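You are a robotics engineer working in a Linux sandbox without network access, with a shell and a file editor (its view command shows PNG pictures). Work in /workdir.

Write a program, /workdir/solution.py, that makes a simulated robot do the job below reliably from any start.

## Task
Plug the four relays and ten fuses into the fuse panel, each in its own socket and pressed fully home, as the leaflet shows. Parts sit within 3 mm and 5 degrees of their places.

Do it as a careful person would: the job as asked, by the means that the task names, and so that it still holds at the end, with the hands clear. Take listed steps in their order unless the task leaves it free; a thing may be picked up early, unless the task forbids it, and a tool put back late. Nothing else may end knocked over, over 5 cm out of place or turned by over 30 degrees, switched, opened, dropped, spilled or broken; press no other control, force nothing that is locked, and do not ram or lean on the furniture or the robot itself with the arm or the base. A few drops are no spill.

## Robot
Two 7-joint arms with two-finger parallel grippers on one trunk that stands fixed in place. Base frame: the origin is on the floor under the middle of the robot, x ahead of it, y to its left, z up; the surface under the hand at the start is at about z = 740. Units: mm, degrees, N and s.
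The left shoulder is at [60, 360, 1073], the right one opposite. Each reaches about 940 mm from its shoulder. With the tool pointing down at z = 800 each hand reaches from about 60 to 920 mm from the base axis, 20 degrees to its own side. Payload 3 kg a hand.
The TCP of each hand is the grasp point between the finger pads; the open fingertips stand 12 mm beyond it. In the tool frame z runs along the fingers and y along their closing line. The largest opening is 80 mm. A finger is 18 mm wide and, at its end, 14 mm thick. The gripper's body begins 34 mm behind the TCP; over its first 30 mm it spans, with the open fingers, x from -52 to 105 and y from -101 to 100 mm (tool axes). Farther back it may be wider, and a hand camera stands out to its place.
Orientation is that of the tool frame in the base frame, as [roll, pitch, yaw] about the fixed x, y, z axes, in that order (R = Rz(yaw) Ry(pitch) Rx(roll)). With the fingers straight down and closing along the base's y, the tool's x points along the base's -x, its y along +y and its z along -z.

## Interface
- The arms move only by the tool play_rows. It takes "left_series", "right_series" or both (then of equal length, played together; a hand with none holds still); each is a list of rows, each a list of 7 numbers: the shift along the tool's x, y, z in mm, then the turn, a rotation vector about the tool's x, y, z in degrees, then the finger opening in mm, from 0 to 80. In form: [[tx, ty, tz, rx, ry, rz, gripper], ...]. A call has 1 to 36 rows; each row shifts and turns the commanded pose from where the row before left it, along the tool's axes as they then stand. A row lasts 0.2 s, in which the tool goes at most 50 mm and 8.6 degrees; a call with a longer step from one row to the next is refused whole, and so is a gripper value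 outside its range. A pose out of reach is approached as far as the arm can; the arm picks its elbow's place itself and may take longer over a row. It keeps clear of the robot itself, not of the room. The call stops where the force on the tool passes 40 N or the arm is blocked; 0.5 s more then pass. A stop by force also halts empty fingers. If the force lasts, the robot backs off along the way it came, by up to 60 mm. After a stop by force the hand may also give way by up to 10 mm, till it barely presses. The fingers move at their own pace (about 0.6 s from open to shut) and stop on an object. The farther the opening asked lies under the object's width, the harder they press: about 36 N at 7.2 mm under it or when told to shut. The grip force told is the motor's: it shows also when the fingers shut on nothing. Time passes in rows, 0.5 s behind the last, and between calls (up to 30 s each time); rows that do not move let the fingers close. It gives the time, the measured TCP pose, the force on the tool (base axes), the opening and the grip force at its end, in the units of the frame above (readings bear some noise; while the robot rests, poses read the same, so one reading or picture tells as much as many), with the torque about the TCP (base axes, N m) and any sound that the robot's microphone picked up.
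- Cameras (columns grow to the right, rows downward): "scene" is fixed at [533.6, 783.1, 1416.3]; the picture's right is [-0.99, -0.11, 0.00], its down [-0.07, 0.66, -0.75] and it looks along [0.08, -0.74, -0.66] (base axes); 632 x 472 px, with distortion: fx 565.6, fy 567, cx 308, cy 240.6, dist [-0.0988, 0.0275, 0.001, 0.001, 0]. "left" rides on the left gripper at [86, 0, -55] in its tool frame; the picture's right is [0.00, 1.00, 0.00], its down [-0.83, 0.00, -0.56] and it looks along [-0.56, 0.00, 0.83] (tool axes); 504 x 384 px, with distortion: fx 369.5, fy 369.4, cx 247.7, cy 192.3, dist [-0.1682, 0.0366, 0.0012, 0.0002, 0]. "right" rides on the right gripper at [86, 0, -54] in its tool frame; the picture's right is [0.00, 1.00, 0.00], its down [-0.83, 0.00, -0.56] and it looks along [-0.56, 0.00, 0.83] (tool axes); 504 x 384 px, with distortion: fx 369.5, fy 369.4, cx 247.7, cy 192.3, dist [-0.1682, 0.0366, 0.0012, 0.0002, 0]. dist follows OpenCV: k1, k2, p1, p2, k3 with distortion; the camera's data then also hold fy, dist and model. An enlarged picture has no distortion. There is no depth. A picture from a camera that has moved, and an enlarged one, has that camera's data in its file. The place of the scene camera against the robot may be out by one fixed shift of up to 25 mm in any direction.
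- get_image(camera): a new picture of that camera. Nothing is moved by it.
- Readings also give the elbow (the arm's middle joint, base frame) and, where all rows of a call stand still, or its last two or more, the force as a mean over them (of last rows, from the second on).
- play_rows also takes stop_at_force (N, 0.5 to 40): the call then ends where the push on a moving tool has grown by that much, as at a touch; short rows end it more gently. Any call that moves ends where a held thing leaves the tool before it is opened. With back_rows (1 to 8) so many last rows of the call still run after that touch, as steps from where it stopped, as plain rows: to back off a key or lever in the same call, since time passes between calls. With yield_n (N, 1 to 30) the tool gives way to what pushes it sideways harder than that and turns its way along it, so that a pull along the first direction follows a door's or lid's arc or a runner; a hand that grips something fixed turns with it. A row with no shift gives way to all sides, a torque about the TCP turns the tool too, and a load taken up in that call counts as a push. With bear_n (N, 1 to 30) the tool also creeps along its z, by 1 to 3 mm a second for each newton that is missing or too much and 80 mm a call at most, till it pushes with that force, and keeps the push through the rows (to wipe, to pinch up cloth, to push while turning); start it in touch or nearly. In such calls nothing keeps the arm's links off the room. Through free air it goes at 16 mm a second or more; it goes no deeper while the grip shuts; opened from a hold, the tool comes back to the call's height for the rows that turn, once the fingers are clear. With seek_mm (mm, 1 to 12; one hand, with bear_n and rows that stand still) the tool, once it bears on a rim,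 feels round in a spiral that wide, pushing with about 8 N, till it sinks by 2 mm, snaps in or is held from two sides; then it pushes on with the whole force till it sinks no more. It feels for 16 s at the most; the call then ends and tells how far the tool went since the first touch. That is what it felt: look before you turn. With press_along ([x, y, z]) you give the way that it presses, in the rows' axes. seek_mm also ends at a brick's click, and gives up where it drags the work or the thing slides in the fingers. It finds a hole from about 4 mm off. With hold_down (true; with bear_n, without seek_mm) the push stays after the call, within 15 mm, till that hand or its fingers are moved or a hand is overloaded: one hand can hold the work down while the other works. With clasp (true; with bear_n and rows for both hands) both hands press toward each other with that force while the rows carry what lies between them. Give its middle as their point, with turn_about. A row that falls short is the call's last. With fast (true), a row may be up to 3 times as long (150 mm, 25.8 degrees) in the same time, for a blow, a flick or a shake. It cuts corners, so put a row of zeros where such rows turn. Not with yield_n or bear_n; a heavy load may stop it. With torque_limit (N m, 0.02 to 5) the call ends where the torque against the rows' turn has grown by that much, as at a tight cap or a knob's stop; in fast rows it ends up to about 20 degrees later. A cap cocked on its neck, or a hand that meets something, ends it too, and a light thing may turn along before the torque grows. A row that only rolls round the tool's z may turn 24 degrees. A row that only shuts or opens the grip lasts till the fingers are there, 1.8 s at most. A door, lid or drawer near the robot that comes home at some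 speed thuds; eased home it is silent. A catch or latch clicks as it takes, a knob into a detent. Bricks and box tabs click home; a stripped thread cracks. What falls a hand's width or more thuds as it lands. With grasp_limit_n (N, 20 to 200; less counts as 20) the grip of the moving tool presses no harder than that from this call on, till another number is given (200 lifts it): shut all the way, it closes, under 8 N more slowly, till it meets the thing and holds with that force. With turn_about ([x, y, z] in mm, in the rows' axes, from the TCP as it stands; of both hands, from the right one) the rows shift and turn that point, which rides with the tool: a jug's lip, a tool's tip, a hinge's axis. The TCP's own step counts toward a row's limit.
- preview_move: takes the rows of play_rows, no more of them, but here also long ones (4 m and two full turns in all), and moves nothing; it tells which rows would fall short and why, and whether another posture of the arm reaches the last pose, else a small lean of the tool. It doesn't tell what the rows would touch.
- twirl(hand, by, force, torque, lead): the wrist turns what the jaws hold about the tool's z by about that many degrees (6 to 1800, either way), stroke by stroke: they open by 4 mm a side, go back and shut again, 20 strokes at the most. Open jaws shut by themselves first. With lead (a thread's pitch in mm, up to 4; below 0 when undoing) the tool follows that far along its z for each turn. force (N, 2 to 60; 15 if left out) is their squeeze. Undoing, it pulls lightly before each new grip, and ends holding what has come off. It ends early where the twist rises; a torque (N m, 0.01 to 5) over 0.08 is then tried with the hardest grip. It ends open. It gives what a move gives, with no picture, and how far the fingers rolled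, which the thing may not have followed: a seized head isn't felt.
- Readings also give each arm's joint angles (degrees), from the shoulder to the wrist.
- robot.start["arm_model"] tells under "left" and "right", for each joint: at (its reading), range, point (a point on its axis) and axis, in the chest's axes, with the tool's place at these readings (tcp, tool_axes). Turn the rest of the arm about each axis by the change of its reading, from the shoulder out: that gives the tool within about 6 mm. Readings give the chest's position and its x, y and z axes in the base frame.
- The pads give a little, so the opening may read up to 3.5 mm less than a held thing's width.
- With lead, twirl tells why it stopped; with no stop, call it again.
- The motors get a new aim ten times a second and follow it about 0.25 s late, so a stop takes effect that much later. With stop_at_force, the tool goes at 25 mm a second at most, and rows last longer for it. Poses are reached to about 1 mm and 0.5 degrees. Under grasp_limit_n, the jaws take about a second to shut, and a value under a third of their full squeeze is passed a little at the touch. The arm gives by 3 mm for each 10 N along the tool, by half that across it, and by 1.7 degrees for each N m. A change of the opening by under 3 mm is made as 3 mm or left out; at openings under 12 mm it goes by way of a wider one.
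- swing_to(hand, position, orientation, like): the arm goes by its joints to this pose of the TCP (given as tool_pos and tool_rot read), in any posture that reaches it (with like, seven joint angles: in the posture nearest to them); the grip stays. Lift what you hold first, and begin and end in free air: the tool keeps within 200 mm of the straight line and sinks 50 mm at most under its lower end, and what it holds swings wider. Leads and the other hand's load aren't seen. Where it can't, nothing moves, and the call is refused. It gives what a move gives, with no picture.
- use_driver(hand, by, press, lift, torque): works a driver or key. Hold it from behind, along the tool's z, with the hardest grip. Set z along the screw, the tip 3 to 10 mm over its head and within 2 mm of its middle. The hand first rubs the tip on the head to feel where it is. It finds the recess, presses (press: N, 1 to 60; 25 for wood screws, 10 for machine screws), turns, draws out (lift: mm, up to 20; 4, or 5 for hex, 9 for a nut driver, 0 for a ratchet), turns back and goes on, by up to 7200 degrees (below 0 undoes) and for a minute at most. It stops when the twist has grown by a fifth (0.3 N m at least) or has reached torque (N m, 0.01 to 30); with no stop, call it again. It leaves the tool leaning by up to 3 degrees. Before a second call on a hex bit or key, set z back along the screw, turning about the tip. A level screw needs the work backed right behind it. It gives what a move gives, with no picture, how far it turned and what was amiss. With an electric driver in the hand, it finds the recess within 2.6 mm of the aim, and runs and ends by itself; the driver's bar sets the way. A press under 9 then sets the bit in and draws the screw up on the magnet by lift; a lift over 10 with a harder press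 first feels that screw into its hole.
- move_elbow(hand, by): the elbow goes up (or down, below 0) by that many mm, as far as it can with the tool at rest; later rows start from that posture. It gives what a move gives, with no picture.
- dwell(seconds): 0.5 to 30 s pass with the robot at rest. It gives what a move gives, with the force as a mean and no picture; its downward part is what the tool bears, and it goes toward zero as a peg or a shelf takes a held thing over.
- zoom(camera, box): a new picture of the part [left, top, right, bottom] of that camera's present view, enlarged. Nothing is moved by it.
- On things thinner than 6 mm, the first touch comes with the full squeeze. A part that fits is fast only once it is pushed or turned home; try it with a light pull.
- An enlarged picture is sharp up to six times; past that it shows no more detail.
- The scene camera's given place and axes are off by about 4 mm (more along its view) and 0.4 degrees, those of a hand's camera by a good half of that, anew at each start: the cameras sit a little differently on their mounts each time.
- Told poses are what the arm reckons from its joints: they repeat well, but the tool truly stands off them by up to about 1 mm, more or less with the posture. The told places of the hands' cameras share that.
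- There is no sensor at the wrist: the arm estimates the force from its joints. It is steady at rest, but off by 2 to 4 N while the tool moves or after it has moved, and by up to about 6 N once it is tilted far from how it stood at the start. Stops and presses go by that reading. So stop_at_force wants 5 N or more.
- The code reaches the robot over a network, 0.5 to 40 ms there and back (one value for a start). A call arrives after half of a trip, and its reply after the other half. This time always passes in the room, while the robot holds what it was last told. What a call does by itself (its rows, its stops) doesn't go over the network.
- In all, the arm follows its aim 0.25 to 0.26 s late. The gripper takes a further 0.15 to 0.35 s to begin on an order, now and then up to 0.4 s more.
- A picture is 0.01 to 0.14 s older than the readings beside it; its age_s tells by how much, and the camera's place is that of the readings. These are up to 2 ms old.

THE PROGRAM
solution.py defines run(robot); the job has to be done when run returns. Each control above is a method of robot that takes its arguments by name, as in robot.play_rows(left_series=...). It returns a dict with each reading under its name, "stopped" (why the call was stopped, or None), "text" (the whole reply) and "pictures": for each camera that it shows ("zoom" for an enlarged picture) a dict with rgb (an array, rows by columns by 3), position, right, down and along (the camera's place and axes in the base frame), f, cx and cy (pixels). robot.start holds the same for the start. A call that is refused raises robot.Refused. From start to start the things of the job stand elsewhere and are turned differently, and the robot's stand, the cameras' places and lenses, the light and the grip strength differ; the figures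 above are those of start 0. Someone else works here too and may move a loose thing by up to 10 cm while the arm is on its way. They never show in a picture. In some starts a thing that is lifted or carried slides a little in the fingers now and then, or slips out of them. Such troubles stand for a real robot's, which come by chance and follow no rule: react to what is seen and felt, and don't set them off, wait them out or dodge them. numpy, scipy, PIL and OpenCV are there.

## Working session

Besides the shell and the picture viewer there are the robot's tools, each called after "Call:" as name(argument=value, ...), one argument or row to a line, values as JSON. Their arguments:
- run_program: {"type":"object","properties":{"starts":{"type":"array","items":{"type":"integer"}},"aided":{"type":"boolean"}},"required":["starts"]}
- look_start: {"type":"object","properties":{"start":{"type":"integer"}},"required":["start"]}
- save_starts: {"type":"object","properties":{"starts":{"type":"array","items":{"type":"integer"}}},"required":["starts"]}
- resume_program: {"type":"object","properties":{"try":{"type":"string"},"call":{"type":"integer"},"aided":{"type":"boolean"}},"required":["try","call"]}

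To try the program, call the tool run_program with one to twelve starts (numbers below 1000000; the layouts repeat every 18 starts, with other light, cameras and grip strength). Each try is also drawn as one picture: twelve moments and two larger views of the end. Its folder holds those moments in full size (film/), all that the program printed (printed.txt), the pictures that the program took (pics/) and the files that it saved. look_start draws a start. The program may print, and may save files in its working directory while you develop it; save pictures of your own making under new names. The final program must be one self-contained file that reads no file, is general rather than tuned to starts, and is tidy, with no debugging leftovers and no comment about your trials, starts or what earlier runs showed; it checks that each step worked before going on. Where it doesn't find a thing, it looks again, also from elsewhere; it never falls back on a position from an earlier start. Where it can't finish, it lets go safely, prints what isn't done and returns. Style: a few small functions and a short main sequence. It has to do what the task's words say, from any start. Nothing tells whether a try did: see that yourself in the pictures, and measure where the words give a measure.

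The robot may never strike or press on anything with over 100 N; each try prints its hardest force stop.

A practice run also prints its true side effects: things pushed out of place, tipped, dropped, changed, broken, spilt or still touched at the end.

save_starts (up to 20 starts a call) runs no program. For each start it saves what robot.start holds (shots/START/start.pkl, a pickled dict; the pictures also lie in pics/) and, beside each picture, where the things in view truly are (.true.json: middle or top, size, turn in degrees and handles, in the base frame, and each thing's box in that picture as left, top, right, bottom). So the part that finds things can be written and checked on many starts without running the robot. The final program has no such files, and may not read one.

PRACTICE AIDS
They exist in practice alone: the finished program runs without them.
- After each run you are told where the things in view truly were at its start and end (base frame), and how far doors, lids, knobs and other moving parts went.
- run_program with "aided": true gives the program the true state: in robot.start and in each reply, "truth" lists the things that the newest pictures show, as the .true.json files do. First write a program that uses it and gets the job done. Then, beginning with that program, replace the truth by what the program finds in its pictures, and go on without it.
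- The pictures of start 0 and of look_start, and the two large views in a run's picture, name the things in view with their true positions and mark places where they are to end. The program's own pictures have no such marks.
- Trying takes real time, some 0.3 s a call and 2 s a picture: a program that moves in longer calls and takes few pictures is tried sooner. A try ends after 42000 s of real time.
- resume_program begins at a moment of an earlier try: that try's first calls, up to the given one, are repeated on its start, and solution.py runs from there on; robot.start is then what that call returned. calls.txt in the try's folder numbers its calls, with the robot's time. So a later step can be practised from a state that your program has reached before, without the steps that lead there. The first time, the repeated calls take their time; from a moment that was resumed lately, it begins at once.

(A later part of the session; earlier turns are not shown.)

```bash
cd /workdir && cat src/a_geo.py src/b_things.py src/h_bench.py
```

```text
"""Plug the four relays and ten fuses into the fuse panel, in the order of the leaflet.

The hands' cameras find the panel by its print, and each part by its colour and outline. A part that lies on its side
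is laid at the panel's front edge and taken again from behind, so that its pins point away from the hand. The pins are
set down on the panel, looked at, felt into their slots and pushed till they snap home. After any trouble the hand is
emptied and the part is sought afresh. Lengths are in mm, angles in degrees, forces in N; poses are 4 x 4 matrices.
"""
import copy
import itertools
from collections import namedtuple
from contextlib import suppress

import cv2
import numpy as np
from numpy.linalg import inv, norm
from scipy.ndimage import gaussian_filter1d
from scipy.optimize import least_squares
from scipy.spatial.transform import Rotation


class Trouble(Exception):
    """A step did not work; the caller recovers and tries again."""


class Lost(Trouble):
    """A part is nowhere to be seen, or no hand gets at it."""


# A picture or a plan that leaves nothing to compute with counts as trouble too.
MISHAPS = (Trouble, ValueError, LookupError, cv2.error)


# ---------------------------------------------------------------- poses and boxes

UP = np.array([0.0, 0.0, 1.0])


def shift(x=0.0, y=0.0, z=0.0):
    pose = np.eye(4)
    pose[:3, 3] = x, y, z
    return pose


def turn(x=0.0, y=0.0, z=0.0):
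    """A pose from a rotation vector in degrees."""
    pose = np.eye(4)
    pose[:3, :3] = Rotation.from_rotvec([x, y, z], degrees=True).as_matrix()
    return pose


def twist(six):
    """A pose from a shift and a rotation vector."""
    return shift(*six[:3]) @ turn(*six[3:6])


def untwist(pose):
    """A pose's shift and rotation vector."""
    return np.r_[pose[:3, 3], Rotation.from_matrix(pose[:3, :3]).as_rotvec(degrees=True)]


def apply(pose, points):
    return np.asarray(points, float) @ pose[:3, :3].T + pose[:3, 3]


def moved(poses, by):
    poses = poses.copy()
    poses[..., :3, 3] += by
    return poses


def unit(vectors):
    return vectors / (norm(vectors, axis=-1, keepdims=True) + 1e-9)


def hand_pose(position, yaw, lean):
    """Fingers down and camera toward the robot, then leant (camera up) and turned."""
    return shift(*position) @ turn(z=yaw) @ turn(y=lean + 180)


Box = namedtuple("Box", "pose half")


def box(x, y, z):
    """A box from its three (low, high) ranges."""
    low, high = np.array([x, y, z], float).T
    return Box(shift(*(low + high) / 2), (high - low) / 2)


def placed(pose, boxes):
    return [Box(pose @ b.pose, b.half) for b in boxes]


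def gap(points, boxes):
    """The signed distance of each point from the nearest box."""
    least = np.full(points.shape[:-1], 1e3)
    for b in boxes:
        out = np.abs((points - b.pose[:3, 3]) @ b.pose[:3, :3]) - b.half
        least = np.minimum(least, norm(np.maximum(out, 0), axis=-1) + np.minimum(out.max(-1), 0))
    return least


def near(boxes, point, reach):
    return [b for b in boxes if gap(point, [b]) < reach]


def hidden(points, eye, boxes):
    """Which points have a box between them and the eye."""
    found = np.zeros((points - eye).shape[:-1], bool)
    for b in boxes:
        start = (points - b.pose[:3, 3]) @ b.pose[:3, :3]
        way = (eye - points) @ b.pose[:3, :3] + 1e-9
        one, two = (-b.half - start) / way, (b.half - start) / way
        enter, leave = np.minimum(one, two).max(-1), np.maximum(one, two).min(-1)
        found |= (enter < leave) & (leave > 0) & (enter < 1)
    return found


class Chain:
    """The kinematics of one arm, for many postures at once."""

    EASY, LEEWAY = np.array([0, 0, 0, 100, 0, 70, 0]), np.array([150, 120, 90, 200, 120, 400, 600])

    def __init__(self, start, hand):
        model, chest = start["arm_model"][hand], np.array(start["chest position"])
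        self.at, self.axes = np.array(model["at"]), unit(np.array(model["axis"]))
        self.low, self.high = np.array(model["range"]).T
        self.points = np.array(model["point"]) + chest
        self.tool = shift(*(np.array(model["tcp"]) + chest))
        self.tool[:3, :3] = Rotation.from_matrix(np.array(model["tool_axes"]).T).as_matrix()
        self.crosses = np.cross(np.eye(3), self.axes[:, None])

    def forward(self, joints):
        """The joints' points and axes, and the tool's pose."""
        angles = np.radians(joints - self.at)[..., None, None]
        turns = np.eye(3) + np.sin(angles) * self.crosses + (1 - np.cos(angles)) * (self.crosses @ self.crosses)
        steps = np.tile(np.eye(4), (len(joints), 7, 1, 1))
        steps[..., :3, :3] = turns
        steps[..., :3, 3] = self.points - (turns @ self.points[..., None])[..., 0]
        for k in range(1, 7):
            steps[:, k] = steps[:, k - 1] @ steps[:, k]
        points = (steps[..., :3, :3] @ self.points[..., None])[..., 0] + steps[..., :3, 3]
        return points, (steps[..., :3, :3] @ self.axes[..., None])[..., 0], steps[:, 6] @ self.tool

    def strain(self, joints):
        """Per joint: a cost that rises near its limits, and the slope of that cost."""
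        pinch = np.exp(-np.stack([joints - self.low, self.high - joints]) / 12)
        off = (joints - self.EASY) / self.LEEWAY
        return 4 * pinch.sum(0) + off ** 2, (pinch[1] - pinch[0]) / 3 + 2 * off / self.LEEWAY

    def solve(self, goals, seeds, rounds=45):
        """Postures that put the tool at the goals, and their cost (inf where there is none)."""
        joints = np.array(seeds, float)
        for left in range(rounds, -1, -1):
            points, axes, tools = self.forward(joints)
            askew = Rotation.from_matrix(goals[:, :3, :3] @ tools[:, :3, :3].transpose(0, 2, 1)).as_rotvec()
            error = np.hstack([(goals[:, :3, 3] - tools[:, :3, 3]) / 300, askew])
            if left == 0:
                break
            rates = np.concatenate([np.cross(axes, tools[:, None, :3, 3] - points) / 300, axes], 2)
            back = rates @ inv(rates.transpose(0, 2, 1) @ rates + 1e-3 * np.eye(6))
            ease = -np.clip(10 * self.strain(joints)[1], -0.3, 0.3) * (left > 6)
            step = ease + (back @ (error - (ease[:, None] @ rates)[:, 0])[..., None])[..., 0]
            step /= np.maximum(1, np.abs(step).max(1, keepdims=True) / 0.5)
            joints = np.clip(joints + np.degrees(step), self.low + 3, self.high - 3)
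        return joints, np.where(norm(error, axis=1) < 2e-3, self.strain(joints)[0].sum(1), np.inf)


# ---------------------------------------------------------------- the things of the job
# Panel frame: origin in the middle of its top, x toward the relay row, z up.
# Part frame: origin under the body, x across the pins, z from the pins to the head,
# so that a part which is home has the pose of its socket.

TABLE_LEVEL = 740.0
PANEL_HEIGHT = 50.0
PANEL_EDGE = -60.0
HOUSING = [box((-60, 60), (-115, 115), (-44, 0)), box((-63.5, 63.5), (-118.5, 118.5), (-44, -3))]
PLATE = [box((-80, 80), (-145, 145), (-50, -44))]
TABLE = [box((-385, 440), (-690, 2000), (-250, -50))]
WALLS = [box((-2000, 2000), (-1000, -735), (-800, 2000)), box((435, 1000), (-2000, 2000), (-800, 2000))]
CABLE_LINE = np.array([(60, 0, -26), (97, -1, -28), (113, -9, -32), (125, -28, -36), (130, -92, -40)], float)
LEAFLET = [Box(shift(69, 0, 131) @ turn(y=26.8), np.array([4.0, 218, 150])), box((0, 193), (-218, 218), (0, 4))]
LEAFLET_ZONE = [Box(shift(140, 0, -PANEL_HEIGHT) @ LEAFLET[0].pose, np.array([4.0, 400, 150]))]
HOLDERS = [box((-60, 60), (-80, 80), (0, 18)), box((-60, 60), (-60, 60), (0, 18))]


def tube(line, radius):
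    """Boxes along a line of points."""
    pieces = []
    for a, b in zip(line, line[1:]):
        pose = shift(*(a + b) / 2)
        across = unit(np.cross(UP, b - a))
        pose[:3, :3] = np.c_[unit(b - a), across, np.cross(unit(b - a), across)]
        pieces.append(Box(pose, np.array([norm(b - a) / 2 + 1, radius, radius])))
    return pieces


CABLE = tube(CABLE_LINE[:2], 10.5) + tube(CABLE_LINE[1:], 9.5)


def edge_samples(b, rounding, spacing, trim):
    """Rows of: a point of a box's edge, the normals of its two faces, and its rounding."""
    rows, half = [], b.half - rounding
    for along, one, two in ((0, 1, 2), (1, 2, 0), (2, 0, 1)):
        reach = b.half[along] - trim
        steps = np.linspace(-reach, reach, int(2 * reach / spacing) + 2) if reach > 0.3 else []
        for s1, s2, step in itertools.product((-1, 1), (-1, 1), steps):
            n1, n2 = s1 * np.eye(3)[one], s2 * np.eye(3)[two]
            rows.append(np.r_[b.pose[:3, 3] + (n1 + n2) * half + step * np.eye(3)[along], n1, n2, rounding])
    return np.array(rows)


class Shape:
    """A kind of part: the boxes of its body and pins, points along their edges, and the turns in which it fits."""

    def __init__(self, body, pins, rounding, spacing, turns):
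        self.boxes, self.pins, self.turns = body + pins, pins, turns
        self.width, self.thickness = 2 * np.max([b.half for b in body], 0)[:2]
        self.height, self.pin = body[-1].pose[2, 3] + body[-1].half[2], 2 * pins[0].half[2]
        self.middle = np.array([0, 0, self.height / 2])
        self.radius = norm([self.width, self.thickness, self.height + self.pin]) / 2
        plastic = np.vstack([edge_samples(b, rounding, spacing, rounding + 0.5) for b in body])
        metal = np.vstack([edge_samples(b, 0, spacing * 0.6, 1.3) for b in pins])
        metal = metal[metal[:, 2] < -0.5]
        self.edges, self.rim = np.vstack([plastic, metal]), 2 * (self.width + self.height) / spacing
        self.metal = np.arange(len(self.edges)) >= len(plastic)


def pin(x, y, wide, thick, long):
    return box((x - wide / 2, x + wide / 2), (y - thick / 2, y + thick / 2), (-long, 0))


def fuse(width, thickness, height, pitch, blade, spacing):
    """A flat body with a slightly wider head and two blades; it fits either way round."""
    w, t, neck = width / 2, thickness / 2, height - 2.3
    body = [box((0.4 - w, w - 0.4), (0.27 - t, t - 0.27), (0, neck)), box((-w, w), (-t, t), (neck, height))]
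    return Shape(body, [pin(x, 0, *blade) for x in (-pitch / 2, pitch / 2)], 0.3, spacing, (0, 180))


RELAY = Shape([box((-13.95, 13.95), (-13.95, 13.95), (0, 24.9))],
              [pin(8, 0, 0.8, 6.4, 11)] + [pin(x, y, 6.4, 0.8, 11) for x, y in ((-8, 0), (0, 8.4), (0, -8.4))],
              1.15, 2.2, (0,))
MAXI = fuse(28.9, 8.7, 21.45, 16.5, (8.1, 0.8, 12.5), 2.0)
BLADE = fuse(18.9, 5.3, 12.4, 9.3, (5.3, 0.65, 6.8), 1.3)


class Part:
    """A relay or fuse, with its socket's pose in the panel frame."""

    def __init__(self, colour, kind, shape, socket):
        self.name, self.colour, self.shape, self.socket = f"{colour} {kind}", colour, shape, socket


def socket_row(kind, shape, colours, x, y, pitch):
    return [Part(colour, kind, shape, shift(x, y - k * pitch)) for k, colour in enumerate(colours.split())]


# The leaflet's steps 2, 3 and 4, each from left to right.
STEPS = [socket_row("relay", RELAY, "black green grey yellow", 34, 78, 52),
         socket_row("maxi fuse", MAXI, "blue orange green red", -24, 92, 26),
         socket_row("blade fuse", BLADE, "yellow red green brown blue purple", -24, -18, 16.5)]
PARTS = sum(STEPS, [])


def socket_frames():
    """Points along the white frames printed round the sockets, and the lines' directions."""
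    points, ways = [], []
    for part, side in itertools.product(PARTS, (-1, 1)):
        x, y = part.shape.width / 2 + 1.8, part.shape.thickness / 2 + 1.8
        along_x = [(t, side * y, 0) for t in np.linspace(2 - x, x - 2, 9)]
        along_y = [(side * x, t, 0) for t in np.linspace(2 - y, y - 2, int(y / 2) + 2)]
        points += list(apply(part.socket, along_x + along_y))
        ways += [(1, 0, 0)] * len(along_x) + [(0, 1, 0)] * len(along_y)
    return np.array(points), np.array(ways, float)


PRINT, PRINT_WAYS = socket_frames()


def finger_boxes(opening):
    """The fingers as the hand's camera sees them, in the tool frame."""
    w = opening / 2
    return [box((-x, x), sorted((s * (w + a), s * (w + b))), z) for s in (-1, 1)
            for x, a, b, z in ((9.5, -0.5, 15, (-7, 12.5)), (11.5, 6, 29, (-40, -6)))]


# ---------------------------------------------------------------- what is known of the table

class Bench:
    """The panel's pose, the boxes that stay, the parts' poses, and the two arms, of which the first is at work."""

    def __init__(self, robot):
        self.arms = [Arm(robot, "right"), Arm(robot, "left")]
        self.panel, self.fixed, self.poses, self.home = None, [], {}, set()
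        self.shades, self.shunned = {}, []

    def place(self, panel, others):
        self.panel, self.fixed = panel, placed(panel, HOUSING + PLATE + CABLE + TABLE + WALLS) + others

    def loose(self):
        return [part for part in PARTS if part.name in self.poses and part.name not in self.home]

    def missing(self):
        return [part for part in PARTS if part.name not in self.poses]

    def part_boxes(self, but=None):
        others = [part for part in PARTS if part is not but and part.name in self.poses]
        return [b for part in others for b in placed(self.poses[part.name], part.shape.boxes)]

    def boxes(self, but=None):
        """All that is in the way, except for one part."""
        return self.fixed + self.part_boxes(but)

    def use(self, arm):
        """Put an arm to work, drawing the other one back."""
        if arm is not self.arms[0]:
            self.arms[0].travel(HOME, self.boxes())
            self.arms.reverse()
        return arm

    def park(self):
        for arm in self.arms:
            with suppress(Trouble):
                arm.travel(HOME, self.boxes())

    def arm_for(self, point):
        """Bring in the arm that is to look at a point: the one on its side, unless only the other one sees well."""
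        def merit(arm):
            stretch = max(norm(point - arm.chain.points[1]) - 880, 0)
            return arm.side * point[1] + 60 * (arm is self.arms[0]) - 1000 * arm.dazzled - 10 * stretch
        return self.use(max(self.arms, key=merit))

    def ground(self, points):
        """The points, each put on the highest level top that is under it."""
        levels = np.full(points.shape[:-1], self.panel[2, 3] - PANEL_HEIGHT)
        for b in self.fixed:
            top = b.pose[2, 3] + b.half[2]
            if b.half[:2].min() > 30 and top < self.panel[2, 3] + 1:
                over = (np.abs((points - b.pose[:3, 3]) @ b.pose[:3, :2]) < b.half[:2]).all(-1)
                levels = np.maximum(levels, top * over)
        return np.concatenate([points[..., :2], levels[..., None]], -1)


def settled(shape, pose, boxes):
    """A pose that is nearly level, set exactly level on what is under it."""
    axis = np.abs(pose[2, :3]).argmax()
    if abs(pose[2, axis]) < 0.997:
        return pose
    pose = turned(pose, shape.middle, np.degrees(np.cross(pose[:3, axis] * np.sign(pose[2, axis]), UP)))
    under = near(boxes, apply(pose, shape.middle), shape.radius)
    tops = np.array([b.pose[2, 3] + b.half[2] for b in under] + [0.0]) - lowest(shape, pose)
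    drop = tops[np.abs(tops).argmin()]
    return shift(z=drop) @ pose if abs(drop) < 3 else pose
```

```bash
cd /workdir && cat src/i_find.py
```

```text
# ---------------------------------------------------------------- finding things

# Where the left camera looks (panel x and y, distance, yaw, lean); the right one looks at the mirror image.
WIDE_SIGHTS = [(-170, 130, 380, 0, 18), (-170, 370, 380, 0, 18), (100, 370, 380, 0, 18), (110, 130, 380, 0, 12),
               (90, 20, 300, -170, 30)]
NEAR_SIGHTS = [(-90, 70, 270, 0, 6), (0, 170, 270, -90, 12), (95, 80, 270, -150, 18), (0, 50, 270, -30, 30),
               (-220, 250, 380, -60, 6), (170, 280, 380, -60, 6), (0, 480, 380, 0, 30)]


def sightings(bench, sights, side):
    """The first arm's views of one side of the table."""
    arm, views = bench.arms[0], []
    for x, y, distance, yaw, lean in sights:
        with suppress(Trouble):
            point = apply(bench.panel, [x, side * y, -PANEL_HEIGHT])
            turns = np.array([0, -20, 20] if side == arm.side else range(-180, 180, 30))
            arm.view_from_above(point, distance, bench.boxes(), side * (yaw + turns), lean)
            views.append(arm.look())
    return views


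def tour(bench, sights):
    """Both arms' views of their sides of the table, and of the other side if the camera there is dazzled."""
    views = []
    for arm, other in (bench.arms[:], bench.arms[::-1]):
        bench.use(arm)
        for side in [arm.side] + [other.side] * other.dazzled:
            views += sightings(bench, sights, side)
    return views


def two_views(bench, point, distance, span):
    """A view of a point from above and one from aslant."""
    arm = bench.arm_for(point)
    arm.view_from_above(point, distance, bench.boxes())
    first = arm.look(point, span)
    arm.view_from_above(point, distance, bench.boxes(), liked=-3, unlike=first)
    return [first, arm.look(point, span)]


def table_grid(panel, height):
    return level_grid(apply(panel, [0, 0, height - PANEL_HEIGHT]), 570, 2)[115:-115]


def overview(views, grid, colours, blockers):
    """For each colour, how much the grid's points look like it in the views that see them; and how many views do."""
    total, count = np.zeros((len(colours), *grid.shape[:2])), np.zeros(grid.shape[:2])
    for view in views:
        pixels = view.project(grid)
        seen = view.inside(pixels)
        seen[seen] = view.sees(grid[seen], blockers)
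        weight = seen * (1 - 0.95 * sample(view.burnt, pixels))
        total += weight * np.array([sample(likeness(view, colour), pixels) for colour in colours])
        count += weight
    return total / np.maximum(count, 0.01), count


def white_patch(views, grid, patch, border, turn_limit, blockers):
    """The score and pose on a grid of a white patch, given as a box, that has no other white within a border box."""
    cells = level_grid(np.zeros(3), 2 * int(border.half.max() * 0.65), 2)
    inner = np.clip(0.5 - gap(cells, [patch]) / 2, 0, 1)
    outer = (gap(cells, [border]) < 0) - inner
    pattern = inner - outer * inner.sum() / outer.sum()
    (white,), count = overview(views, grid, ["white"], blockers)
    return best_places((white - 0.7) * (count > 0), grid, pattern, np.arange(-turn_limit, turn_limit + 1), 1)[0]


def find_holders(views, panel, holders, boxes):
    """Seek the empty holders in this order, clear of the boxes: their scores, and the boxes with theirs added."""
    scores = []
    for holder in holders:
        patch, border = (Box(np.eye(4), holder.half + more) for more in (0, 12))
        taken = [Box(b.pose, b.half + 8) for b in boxes]
        score, top = white_patch(views, table_grid(panel, 18), patch, border, 45, taken)
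        scores.append(score)
        boxes = boxes + placed(top @ shift(z=-18), [Box(holder.pose, holder.half + [2.5, 2.5, 0])])
    return scores, boxes


def furniture(views, panel):
    """The boxes of the leaflet, found by the white margin along its foot, and of the two holders."""
    margin, border = box((0, 9), (-210, 210), (-9, 9)), box((-9, 9), (-230, 230), (-9, 9))
    score, foot = white_patch(views, table_grid(panel, 0), margin, border, 30, placed(panel, HOUSING))
    leaflet = placed(foot @ shift(-2), LEAFLET)
    tries = [find_holders(views, panel, order, leaflet) for order in itertools.permutations(HOLDERS)]
    scores, boxes = max(tries, key=lambda found: sum(found[0]))
    log('white', score, np.array([t[0] for t in tries]).ravel())
    if min(score, *scores) < 0.35:
        raise Trouble("the leaflet or a holder is not seen")
    return boxes


def family(part):
    """The colour by which a part is sought: black and grey count as one."""
    return part.colour if part.colour in HUES else "plain"


def patches(image, grid, least):
    """The middles of an image's patches of at least so many cells, the largest first."""
    strong = cv2.morphologyEx(np.uint8(image > 0.3), cv2.MORPH_OPEN, np.ones((2, 2)))
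    count, labels = cv2.connectedComponents(cv2.dilate(strong, np.ones((2, 2))))
    weights = sorted((image * strong * (labels == k) for k in range(1, count)), key=np.sum, reverse=True)
    return [np.tensordot(w, grid, 2) / w.sum() for w in weights if w.sum() > least]


def spots(bench, views):
    """For each colour, the places that show it where nothing known lies. Greys show on wood, or by hiding print."""
    colours, table = sorted({part.colour for part in PARTS} & set(HUES)), table_grid(bench.panel, 3.5)
    grid, known = bench.ground(table) + 7 * UP, [Box(b.pose, b.half + 3) for b in bench.boxes()]
    blockers = bench.fixed + known[len(bench.fixed):]
    images = dict(zip(colours, overview(views, grid, colours, blockers)[0]))
    bright = np.max([image for colour, image in images.items() if colour != "brown"], 0)
    apart = cv2.dilate(bright, np.ones((5, 5))) < 0.4
    found = {colour: patches(image * (apart if colour == "brown" else image == bright), grid, 3)
             for colour, image in images.items()}
    found["plain"] = patches(overview(views, table, ["plain"], known)[0][0] * apart, table, 12)
    marks = apply(bench.panel, PRINT + UP)
    blank = marks[overview(views, marks[None], ["blank"], blockers)[0][0, 0] > 0.3]
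    crowds = norm(blank[:, None] - blank, axis=2) < 25
    if crowds.any() and crowds.sum(1).max() > 7:
        found["plain"].append(blank[crowds[crowds.sum(1).argmax()]].mean(0))
    return found


def body_points(shape, pose):
    steps = np.array(list(itertools.product(np.linspace(-0.35, 0.35, 5), repeat=3)))
    return apply(pose, shape.middle + steps * [shape.width, shape.thickness, shape.height])[None]


def tint(part, pose, views, blockers):
    """The share of a part's body that shows its colour in the views; None where they don't see it."""
    shares, count = overview(views, body_points(part.shape, pose), [family(part)], blockers)
    return shares[0][count > 0.5].mean() if (count > 0.5).mean() > 0.3 else None


def inspect(bench, parts, point):
    """Look closely at a place, and give whichever of these parts lies there, with its pose noted."""
    foot, floor = bench.ground(point), bench.panel[2, 3] - PANEL_HEIGHT
    views, blockers = two_views(bench, foot + 6 * UP, 190, 90), near(bench.boxes(), foot, 200)
    fits = [(*locate(part, views, foot, floor, blockers), part) for part in parts]
    score, share, pose, part = max(fits, key=lambda found: found[0])
    body, colour = body_points(part.shape, pose), tint(part, pose, views, blockers)
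    shade = np.median(sample(views[0].light, views[0].project(body)))
    shared = (gap(body, bench.part_boxes()) < -1).mean()
    if part.colour in GREYS:
        part = min(parts, key=lambda relay: abs(shade - {"black": -0.6, "grey": 0.05}[relay.colour]))
    log("inspect", [p.name for p in parts], "->", part.name, apply(pose, part.shape.middle), pose[2, :3], score, share, colour, shade, apply(pose, part.shape.middle) - foot, shared)
    for view in views: note("inspect", part, view, pose=pose, panel=bench.panel, foot=foot, parts=[p.name for p in parts], blockers=[tuple(b) for b in blockers])
    if score < 0.6 or share < 0.55 or colour is not None and colour < 0.3 or shared > 0.15:
        raise Trouble("it is not there")
    bench.poses[part.name], bench.shades[part.name] = settled(part.shape, pose, bench.fixed), shade
    return part


def sort_greys(bench):
    """Of the two colourless relays, the darker is the black one."""
    names = [part.name for part in bench.loose() if part.colour in GREYS]
    if len(names) == 2 and bench.shades["black relay"] > bench.shades["grey relay"]:
        log("swap greys")
        for known in (bench.poses, bench.shades):
            known.update(zip(names, [known[name] for name in names[::-1]]))


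def survey(bench, views):
    """Forget the loose parts that the views show are gone, and look closely where they show one that is not known."""
    sought = bench.missing()
    for part in bench.loose():
        colour = tint(part, bench.poses[part.name], views, bench.boxes(part))
        if colour is None or colour < 0.2:
            sought.append(part)
        if colour is not None and colour < 0.2:
            log("gone", part.name)
            del bench.poses[part.name]
    tried = []
    for _ in range(3):
        places = []
        for colour, points in spots(bench, views).items() if sought else ():
            fresh = [point for point in points if all(norm(point - old) > 8 for c, old in tried if c == colour)]
            places += [(colour, point) for point in fresh[:sum(family(part) == colour for part in sought)]]
        for colour, point in sorted(places, key=lambda place: -bench.arms[0].side * place[1][1]):
            tried.append((colour, point))
            with suppress(Trouble):
                sought.remove(inspect(bench, [part for part in sought if family(part) == colour], point))
    sort_greys(bench)


def find(bench, part):
    """Seek a part where it was last, then round that place, then all over the table."""
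    last = bench.poses.pop(part.name, None)
    if last is not None:
        point = bench.ground(apply(last, part.shape.middle))
        with suppress(Trouble):
            return inspect(bench, [part], point)
        with suppress(Trouble):
            survey(bench, two_views(bench, point, 340, 400))
    for sights in (WIDE_SIGHTS, NEAR_SIGHTS):
        if part.name not in bench.poses:
            survey(bench, tour(bench, sights))
    if part.name not in bench.poses:
        raise Lost("it is not found")


def first_look(bench):
    """Look over the table ahead for the panel's rough pose; keep off all that the leaflet behind it may take up."""
    arm, level = bench.arms[0], TABLE_LEVEL + PANEL_HEIGHT
    bench.arms[1].swing(HOME)
    for x, y in ((660, 20), (600, -100), (680, 140), (520, 40)):
        arm.go([arm.eye_on(np.array([x, y, level]), 350, 0, lean) for lean in (12, 0)], [], np.array([0, 9]))
        pose, quality = find_panel(arm.look(), level)
        log("first", untwist(pose), quality)
        if quality > 0.5:
            panel = shift(*pose[:3, 3]) @ turn(z=untwist(pose)[5])
            bench.place(panel, placed(panel, LEAFLET_ZONE))
            return
    raise Trouble("the panel is not found")


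def colour_cast(bench, views):
    """How far the table's hue in the views is from that of wood."""
    grid, hues = table_grid(bench.panel, 1)[::5, ::5], [np.array([HUES["wood"]])]
    for view in views:
        pixels = view.project(grid)
        fair = view.sees(grid, bench.fixed) & (sample(view.clipped, pixels) == 0)
        hues.append(sample(view.chroma, pixels)[fair])
    return np.median(np.vstack(hues), 0) - HUES["wood"]


def tune(bench):
    """Feel the panel's height with the first arm, and fit its camera's pose and colour cast."""
    arm, boxes = bench.arms[0], bench.boxes()
    arm.go([hand_pose(apply(bench.panel, [-30, arm.side * 30, 32]), 0, 0)], boxes)
    arm.grip(20)
    if not arm.touch(moved(arm.aim, -40 * UP)):
        raise Trouble("the panel is not felt")
    panel = shift(z=arm.pose[2, 3] - 12 - bench.panel[2, 3]) @ bench.panel
    arm.opening, point, views = 80.0, apply(panel, [0, arm.side * 30, 0]), []
    arm.line(moved(arm.pose, 50 * UP))
    for yaw, lean in ((0, 18), (-70, 6), (70, 0)):
        arm.view_from_above(point, 210, boxes, arm.side * yaw * np.array([1, 0.7]), lean)
        views.append(arm.look(point, 170))
    fingers = find_fingers(arm.look(arm.pose[:3, 3], 110), arm.width)
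    arm.lens, panel = calibrate(views, panel, fingers, arm.lens)
    bench.place(panel, placed(panel, LEAFLET_ZONE))
    log("cal", untwist(arm.lens), untwist(bench.panel))
    views = sightings(bench, WIDE_SIGHTS, arm.side)
    arm.cast, arm.dazzled = arm.cast + colour_cast(bench, views), any(view.burnt.any() for view in views)
    log("cast", arm.cast, arm.dazzled, np.array([view.burnt.mean() for view in views]))


def take_stock(bench):
    """Find the panel, what stands round it, and the parts."""
    first_look(bench)
    for arm in list(bench.arms):
        bench.use(arm)
        tune(bench)
    views = tour(bench, WIDE_SIGHTS)
    for view in views: note("survey", PARTS[0], view, panel=bench.panel)
    bench.place(bench.panel, furniture(views, bench.panel))
    log("furniture", *[untwist(b.pose)[[0, 1, 5]] for b in bench.fixed[-3:]])
    survey(bench, views)
```

```bash
cd /workdir && cat src/j_job.py
```

```text
# ---------------------------------------------------------------- handling the parts

# Where the pins are tried in turn, along the tool's x and y.
SEARCH = [[(0.4, 0), (1.3, 0), (-0.5, 0)], [(0.4, 0), (0.4, 0.8), (0.4, -0.8)], [(0.9, 0), (2.1, 0), (-1.3, 0)]]


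def check_grip(arm, plan):
    if not -4 < arm.width - plan.width < 2:
        log("  width", arm.width, plan.width)
        raise Trouble("it is not well between the fingers")


def second_look(bench, part, arm):
    """The pose of a part that is about to be grasped; where it is hidden from here, the known one."""
    pose = bench.poses[part.name]
    middle = apply(pose, part.shape.middle)
    view, boxes = arm.look(middle, 60), near(bench.boxes(part), middle, 150)
    if tint(part, pose, [view], boxes) is None:
        log("  blind")
        return pose
    seen, _ = relocate(part, view, pose, boxes, 8, np.arange(-12, 13, 4)[:, None] * UP)
    seen, share = fit_part(part.shape, [view], seen, boxes, (1, 1, 0.05, 0.01, 0.01, 2), (1, 0.7, 0.5))
    log("  moved", apply(seen, part.shape.middle) - middle, untwist(seen @ inv(pose))[5], _, share)
    note("pick", part, view, pose=seen, panel=bench.panel)
    if share < 0.55:
        raise Trouble("it is not where it was")
    return seen


def pick(bench, part, plan):
    """Grasp a part and lift it. A grasp that fails is shunned till the part has been lifted."""
    bench.shunned.append(plan.tool)
    arm, down = bench.use(plan.arm), sinking(plan.tool)
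    log("pick", part.name, arm.hand, "lean", np.degrees(np.arccos(-plan.tool[2, 2])), "w", plan.width, plan.play, untwist(plan.tool)[:3])
    arm.approach(hover(plan.tool), plan.tool, bench.boxes())
    arm.grip(plan.width + 2 * plan.play)
    seen = second_look(bench, part, arm)
    tool, bench.poses[part.name] = seen @ inv(bench.poses[part.name]) @ plan.tool, seen
    low = tip_level(tool, plan.width) < lowest(part.shape, seen) + TIP_GAP + 0.6
    if not arm.line(moved(tool, -12 * down), moved(tool, -4 * down), step=5, stop_at_force=9):
        raise Trouble("the fingers met something")
    arm.touch(moved(tool, 3 * low * down))
    log(" touch", low, bool(arm.stopped), arm.pose[:3, 3] - tool[:3, 3], arm.pose[2, 3] - arm.aim[2, 3])
    level = arm.pose[2, 3] if arm.pose[2, 3] > tool[2, 3] - 2 else tool[2, 3]
    if level > arm.aim[2, 3] + 0.8:
        arm.line(moved(arm.aim, (level - arm.aim[2, 3]) * UP))
    arm.grip(0)
    arm.hold = inv(arm.pose) @ tool @ plan.hold
    arm.hold[1, 3] = plan.hold[1, 3]
    log(" shut", arm.width, untwist(arm.hold)[:3])
    check_grip(arm, plan)
    bench.shunned.clear()
    arm.line(moved(arm.aim, -8 * down), moved(arm.aim, -45 * down), step=15)
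    check_grip(arm, plan)


def let_go(arm):
    arm.hold = None
    arm.grip(arm.width + 6)
    arm.line(moved(arm.aim, 10 * UP), moved(arm.aim, 45 * UP))


def land(arm, tool, above, below):
    """Lower the hand till it touches, slowly from a little above a tool pose to a little below; True at a touch."""
    return arm.touch(moved(tool, above * UP), 9, 5) or arm.touch(moved(tool, -below * UP))


def put(bench, part, plan):
    """Lay the held part down at the plan's goal."""
    arm, tool = plan.arm, plan.goal @ inv(plan.arm.hold)
    arm.approach(moved(tool, 35 * UP), tool, bench.boxes(part))
    check_grip(arm, plan)
    land(arm, tool, 7, 3)
    log(" put", bool(arm.stopped), arm.pose[:3, 3] - tool[:3, 3], arm.width)
    bench.poses[part.name] = moved(plan.goal, (arm.pose - tool)[:3, 3] * [1, 1, 0])
    let_go(arm)


def check_roll(bench, part):
    """Look down on a relay that was just laid down, to be sure which way round its pins are."""
    arm, pose, boxes = bench.arms[0], bench.poses[part.name], bench.boxes(part)
    pins = apply(pose, -5 * UP)
    arm.view_from_above(pins, 170, boxes)
    view = arm.look(apply(pose, 7 * UP), 75)
    rolls = [relocate(part, view, pose @ turn(z=roll), near(boxes, pins, 150), 4, np.outer((-4, 0, 4), UP))
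             for roll in (0, 90, 180, 270)]
    log(" roll", np.array([score for _, score in rolls]))
    bench.poses[part.name] = max(rolls, key=lambda found: found[1])[0]
    note("roll", part, view, pose=bench.poses[part.name], panel=bench.panel)


def sight(bench, part, arm, goal):
    """Look at the held part with its pins on the panel: renew its pose in the hand, and give the socket's pose."""
    shape, held, boxes = part.shape, arm.pose @ arm.hold, near(bench.boxes(part), goal[:3, 3], 150)
    tips = -shape.pin * UP
    view = arm.look(apply(held, tips / 2), 55)
    panel = refit_panel(view, bench.panel, boxes + placed(held, shape.boxes))
    socket, closing = panel @ inv(bench.panel) @ goal, arm.pose[:3, 1]
    held = shift(z=-lowest(shape, inv(socket) @ held)) @ held
    tries = []
    for reach, tilts, slack in ((2, [0], 0.3), (6, range(-20, 21, 4), 3)):
        seen, _ = relocate(part, view, held, boxes, reach, np.outer(tilts, closing))
        seen = shift(z=-lowest(shape, inv(socket) @ seen)) @ seen
        seen, share = fit_part(shape, [view], seen, boxes, np.r_[1, 1, 0.03, 0.3 + slack * np.abs(closing)],
                               (1, 0.7, 0.5, 0.3), tips)
        log(" sight", untwist(inv(bench.panel) @ panel)[:3], "part", untwist(inv(arm.pose @ arm.hold) @ seen), _, share)
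        tries.append((share - slack / 30, seen))
        if share > 0.8:
            break
    share, seen = max(tries, key=lambda found: found[0])
    note("sight", part, view, pose=seen, panel=panel, held=held, arm=arm.pose, panel0=bench.panel, goal=goal)
    if share < 0.4:
        raise Trouble("it has shifted in the fingers")
    arm.hold = inv(arm.pose) @ seen
    return socket


def bear_down(arm, tool, force):
    """Sink on the upright line of a tool pose till that force is met; True where a part snapped in on the way.

    The arm gives by turning about its shoulder, so the aim is led toward the shoulder as the load grows.
    A part snaps in just short of its stop, so the push goes on for three steps after that."""
    out = tool[:3, 3] - arm.chain.points[1]
    slant = 0.72 * out[2] * out * [1, 1, 0] / (out[:2] @ out[:2])
    snapped, last_aim, last_level = False, tool[2, 3] - 25, tool[2, 3] - 0.5
    while arm.aim[2, 3] > last_aim and arm.pose[2, 3] > last_level:
        sag = max(arm.pose[2, 3] - arm.aim[2, 3], 0)
        moving = arm.line(moved(tool, (arm.aim[2, 3] - 1.5 - tool[2, 3]) * UP + slant * min(sag + 0.8, 2 * sag)))
        log("   bear", (arm.pose - tool)[:3, 3], arm.pose[2, 3] - arm.aim[2, 3], arm.force, arm.heard)
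        if "snap" in (arm.heard or ""):
            snapped, force, last_aim, last_level = True, 30, arm.aim[2, 3] - 4, tool[2, 3] - 1.2
        if not moving or arm.force[2] > force or norm((arm.pose - tool)[:2, 3]) > 2.5:
            break
    return snapped


def unload(arm, rise):
    """Take the push off, then rise."""
    arm.line(arm.pose, moved(arm.pose, rise * UP), step=5)


def feel_panel(bench, part, arm, goal):
    """Set the held part's pins down beside their slots and look: gives the socket's pose."""
    tool = goal @ inv(arm.hold)
    for aside in (-3.5, 4):
        beside = moved(tool, part.shape.pin * UP + aside * unit(tool[:3, 0] * [1, 1, 0]))
        if land(arm, beside, 7, 5):
            log(" ref", (arm.pose - beside)[:3, 3], arm.force)
            return sight(bench, part, arm, goal)
        arm.line(moved(beside, 7 * UP))
    raise Trouble("its pins do not meet the panel")


def probe(arm, part, socket, offset):
    """Try the pins at one place and push on if they enter: whether the part snapped in, and how proud it stands."""
    depth, tool = part.shape.pin, socket @ inv(arm.hold)
    tool = moved(tool, unit(tool[:3, :2].T * [1, 1, 0]).T @ offset)
    arm.line(moved(arm.aim, 2 * UP), moved(tool, (depth + 2) * UP), moved(tool, (depth + 1) * UP), step=3)
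    snapped = bear_down(arm, tool, 12)
    log(" probe", offset, untwist(inv(socket) @ arm.pose @ arm.hold)[:2], "depth", tool[2, 3] + depth - arm.pose[2, 3], arm.force)
    if not snapped and arm.pose[2, 3] < tool[2, 3] + depth - 0.9:
        snapped = bear_down(arm, tool, 32)
    log(" push", untwist(inv(socket) @ arm.pose @ arm.hold), arm.force, snapped, arm.width)
    return snapped, arm.pose[2, 3] - tool[2, 3] if norm((arm.pose - tool)[:2, 3]) < 2 else depth - 1


def press(bench, part, snapped):
    """Press a plugged part's head down with shut fingertips; unless it snaps or has snapped, go by its height."""
    arm, socket = bench.arms[0], bench.poses[part.name]
    yaw = np.degrees(np.arctan2(-arm.aim[0, 1], arm.aim[1, 1]))
    tool = hand_pose(apply(socket, (part.shape.height + 12) * UP), yaw, 0)
    arm.grip(0)
    arm.line(moved(tool, (part.shape.pin + 8) * UP))
    arm.touch(moved(tool, -3 * UP))
    home = bear_down(arm, tool, 30 if snapped else 33) or snapped or -1.5 < arm.pose[2, 3] - tool[2, 3] < 0.6
    log(" press", arm.pose[2, 3] - tool[2, 3], arm.force, arm.heard)
    unload(arm, 50)
    if not home:
        raise Trouble("it is not home")


def plug(bench, part, plan):
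    """Feel the held part's pins into their slots and push it home; if it slides in the grip, with the fingertips."""
    arm, depth, tool = plan.arm, part.shape.pin, plan.goal @ inv(plan.arm.hold)
    arm.approach(moved(tool, (depth + 30) * UP), tool, bench.boxes(part))
    for offsets in SEARCH:
        check_grip(arm, plan)
        socket = feel_panel(bench, part, arm, plan.goal)
        for offset in offsets:
            snapped, proud = probe(arm, part, socket, offset)
            if snapped or proud < 3:
                bench.poses[part.name] = socket
                unload(arm, 0)
                let_go(arm)
                if not snapped or abs(proud) > 1:
                    press(bench, part, snapped)
                return
            if proud < depth - 0.9:
                unload(arm, depth + 6)
                break
            unload(arm, 3)
    raise Trouble("its pins do not find their slots")


def drag(bench, part):
    """Draw a part that the fingers can't take toward the open table."""
    pose = bench.poses[part.name]
    arm, opening, tool, way = plan_drag(bench.arms, part.shape, pose, bench.boxes(part), bench.shunned)
    bench.shunned.append(tool)
    bench.use(arm).grip(opening)
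    arm.approach(moved(tool, 45 * UP), tool, bench.boxes())
    land(arm, tool, 6, 4)
    log("drag", part.name, arm.hand, opening, untwist(tool), way, bool(arm.stopped), (arm.pose - tool)[:3, 3])
    if arm.pose[2, 3] > tool[2, 3] + 8:
        raise Trouble("the fingers met something")
    arm.line(moved(arm.aim, -2 * UP), moved(arm.aim, way - 2 * UP), step=2.5, stop_at_force=15)
    log(" dragged", (arm.pose - tool)[:3, 3], arm.force, arm.stopped)
    bench.poses[part.name] = moved(pose, (arm.pose - tool)[:3, 3] * [1, 1, 0])
    arm.line(moved(arm.aim, 50 * UP))


def set_down(bench, part):
    """Lay the held part on a free spot of the table, or else on what is under it."""
    arm, boxes = bench.arms[0], bench.boxes(part)
    above = open_spot(bench.panel, boxes) + 70 * UP
    tools = np.array([hand_pose(above, yaw, lean) for yaw in range(-90, 91, 45) for lean in (0, 25, 50)])
    with suppress(Trouble):
        arm.go(tools, boxes, 4 * np.abs((tools @ arm.hold)[:, 2, 2]))
    arm.touch(moved(arm.aim, (above[2] - 70 - arm.aim[2, 3]) * UP), 7, 3)
    bench.poses[part.name] = arm.pose @ arm.hold
    let_go(arm)


def recover(bench, part):
    """After trouble, rise and empty the hand."""
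    arm = bench.arms[0]
    if arm.hold is not None:
        arm.grip(0)
        bench.poses[part.name] = arm.pose @ arm.hold
        log(" recover", arm.width, bench.poses[part.name][:3, 3])
        arm.hold = arm.hold if arm.width > 1.5 else None
    arm.line(moved(arm.aim, 40 * UP), step=15)
    if arm.hold is not None:
        set_down(bench, part)


def advance(bench, part):
    """Take a part one step on its way: into the open, to the panel's edge, or home."""
    plan = plan_way(bench.arms, part, bench.poses[part.name], bench.panel, bench.boxes(part), bench.shunned)
    if plan is None or len(bench.shunned) % 4 == 3:
        drag(bench, part)
        find(bench, part)
        return
    pick(bench, part, plan)
    if plan.goal[2, 2] > 0.9:
        plug(bench, part, plan)
        bench.home.add(part.name)
        note("done", part, plan.arm.look(plan.goal[:3, 3], 60), pose=plan.goal, panel=bench.panel)
        return
    put(bench, part, plan)
    if plan.goal[2, 3] < bench.panel[2, 3]:
        find(bench, part)
    elif part.shape is RELAY:
        check_roll(bench, part)


def fit_in(bench, part):
    """Get one part home. After each trouble it is sought afresh, and if trouble lasts, its surroundings too."""
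    troubles, lost = 0, part.name not in bench.poses
    bench.shunned.clear()
    for _ in range(14):
        if part.name in bench.home:
            return
        try:
            if lost:
                find(bench, part)
            if lost and troubles % 3 == 2:
                survey(bench, two_views(bench, bench.poses[part.name][:3, 3], 340, 400))
            lost = part.name not in bench.poses
            if not lost:
                advance(bench, part)
        except Lost as trouble:
            log("LOST", part.name, trouble)
            print(f"{part.name}: {trouble}")
            return
        except MISHAPS as trouble:
            print(f"{part.name}: {trouble}; trying again")
            log("TROUBLE", part.name, trouble, '' if isinstance(trouble, Trouble) else 'CRASH' + traceback.format_exc())
            troubles, lost = troubles + 1, True
            attempt(recover, bench, part)


def review(bench):
    """Look at the panel: a part that doesn't show in its socket is not home after all."""
    arm = bench.arm_for(bench.panel[:3, 3])
    arm.view_from_above(bench.panel[:3, 3], 340, bench.boxes(), (0, -30, 30), 24)
    view = arm.look(bench.panel[:3, 3], 260)
    note("review", PARTS[0], view, panel=bench.panel)
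    log("review", [round(tint(part, bench.poses[part.name], [view], bench.boxes(part)) or -1, 2) for part in PARTS if part.name in bench.home])
    for part in [part for part in PARTS if part.name in bench.home]:
        colour = tint(part, bench.poses[part.name], [view], bench.boxes(part))
        if colour is not None and colour < 0.15:
            log("UNHOME", part.name)
            print(f"{part.name}: it is not in its socket")
            bench.home.remove(part.name)
            del bench.poses[part.name]


def attempt(action, *arguments):
    """Try an action up to three times; True where it worked."""
    for _ in range(3):
        try:
            action(*arguments)
            return True
        except MISHAPS as trouble:
            log("ATTEMPT", action.__name__, trouble, '' if isinstance(trouble, Trouble) else 'CRASH' + traceback.format_exc())
            print(trouble)
    return False


def complete(bench, parts):
    """Get these parts home and check them by sight, going once more over any that are not."""
    for _ in range(2):
        for part in parts:
            fit_in(bench, part)
            log("RESULT", part.name, part.name in bench.home)
        attempt(review, bench)
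        if all(part.name in bench.home for part in parts):
            return


def run(robot):
    bench, due = Bench(robot), []
    if attempt(take_stock, bench):
        for step in STEPS:
            due += step
            complete(bench, due)
    bench.park()
    undone = [part.name for part in PARTS if part.name not in bench.home]
    print("Not done: " + ", ".join(undone) if undone else "All relays and fuses are home.")
```

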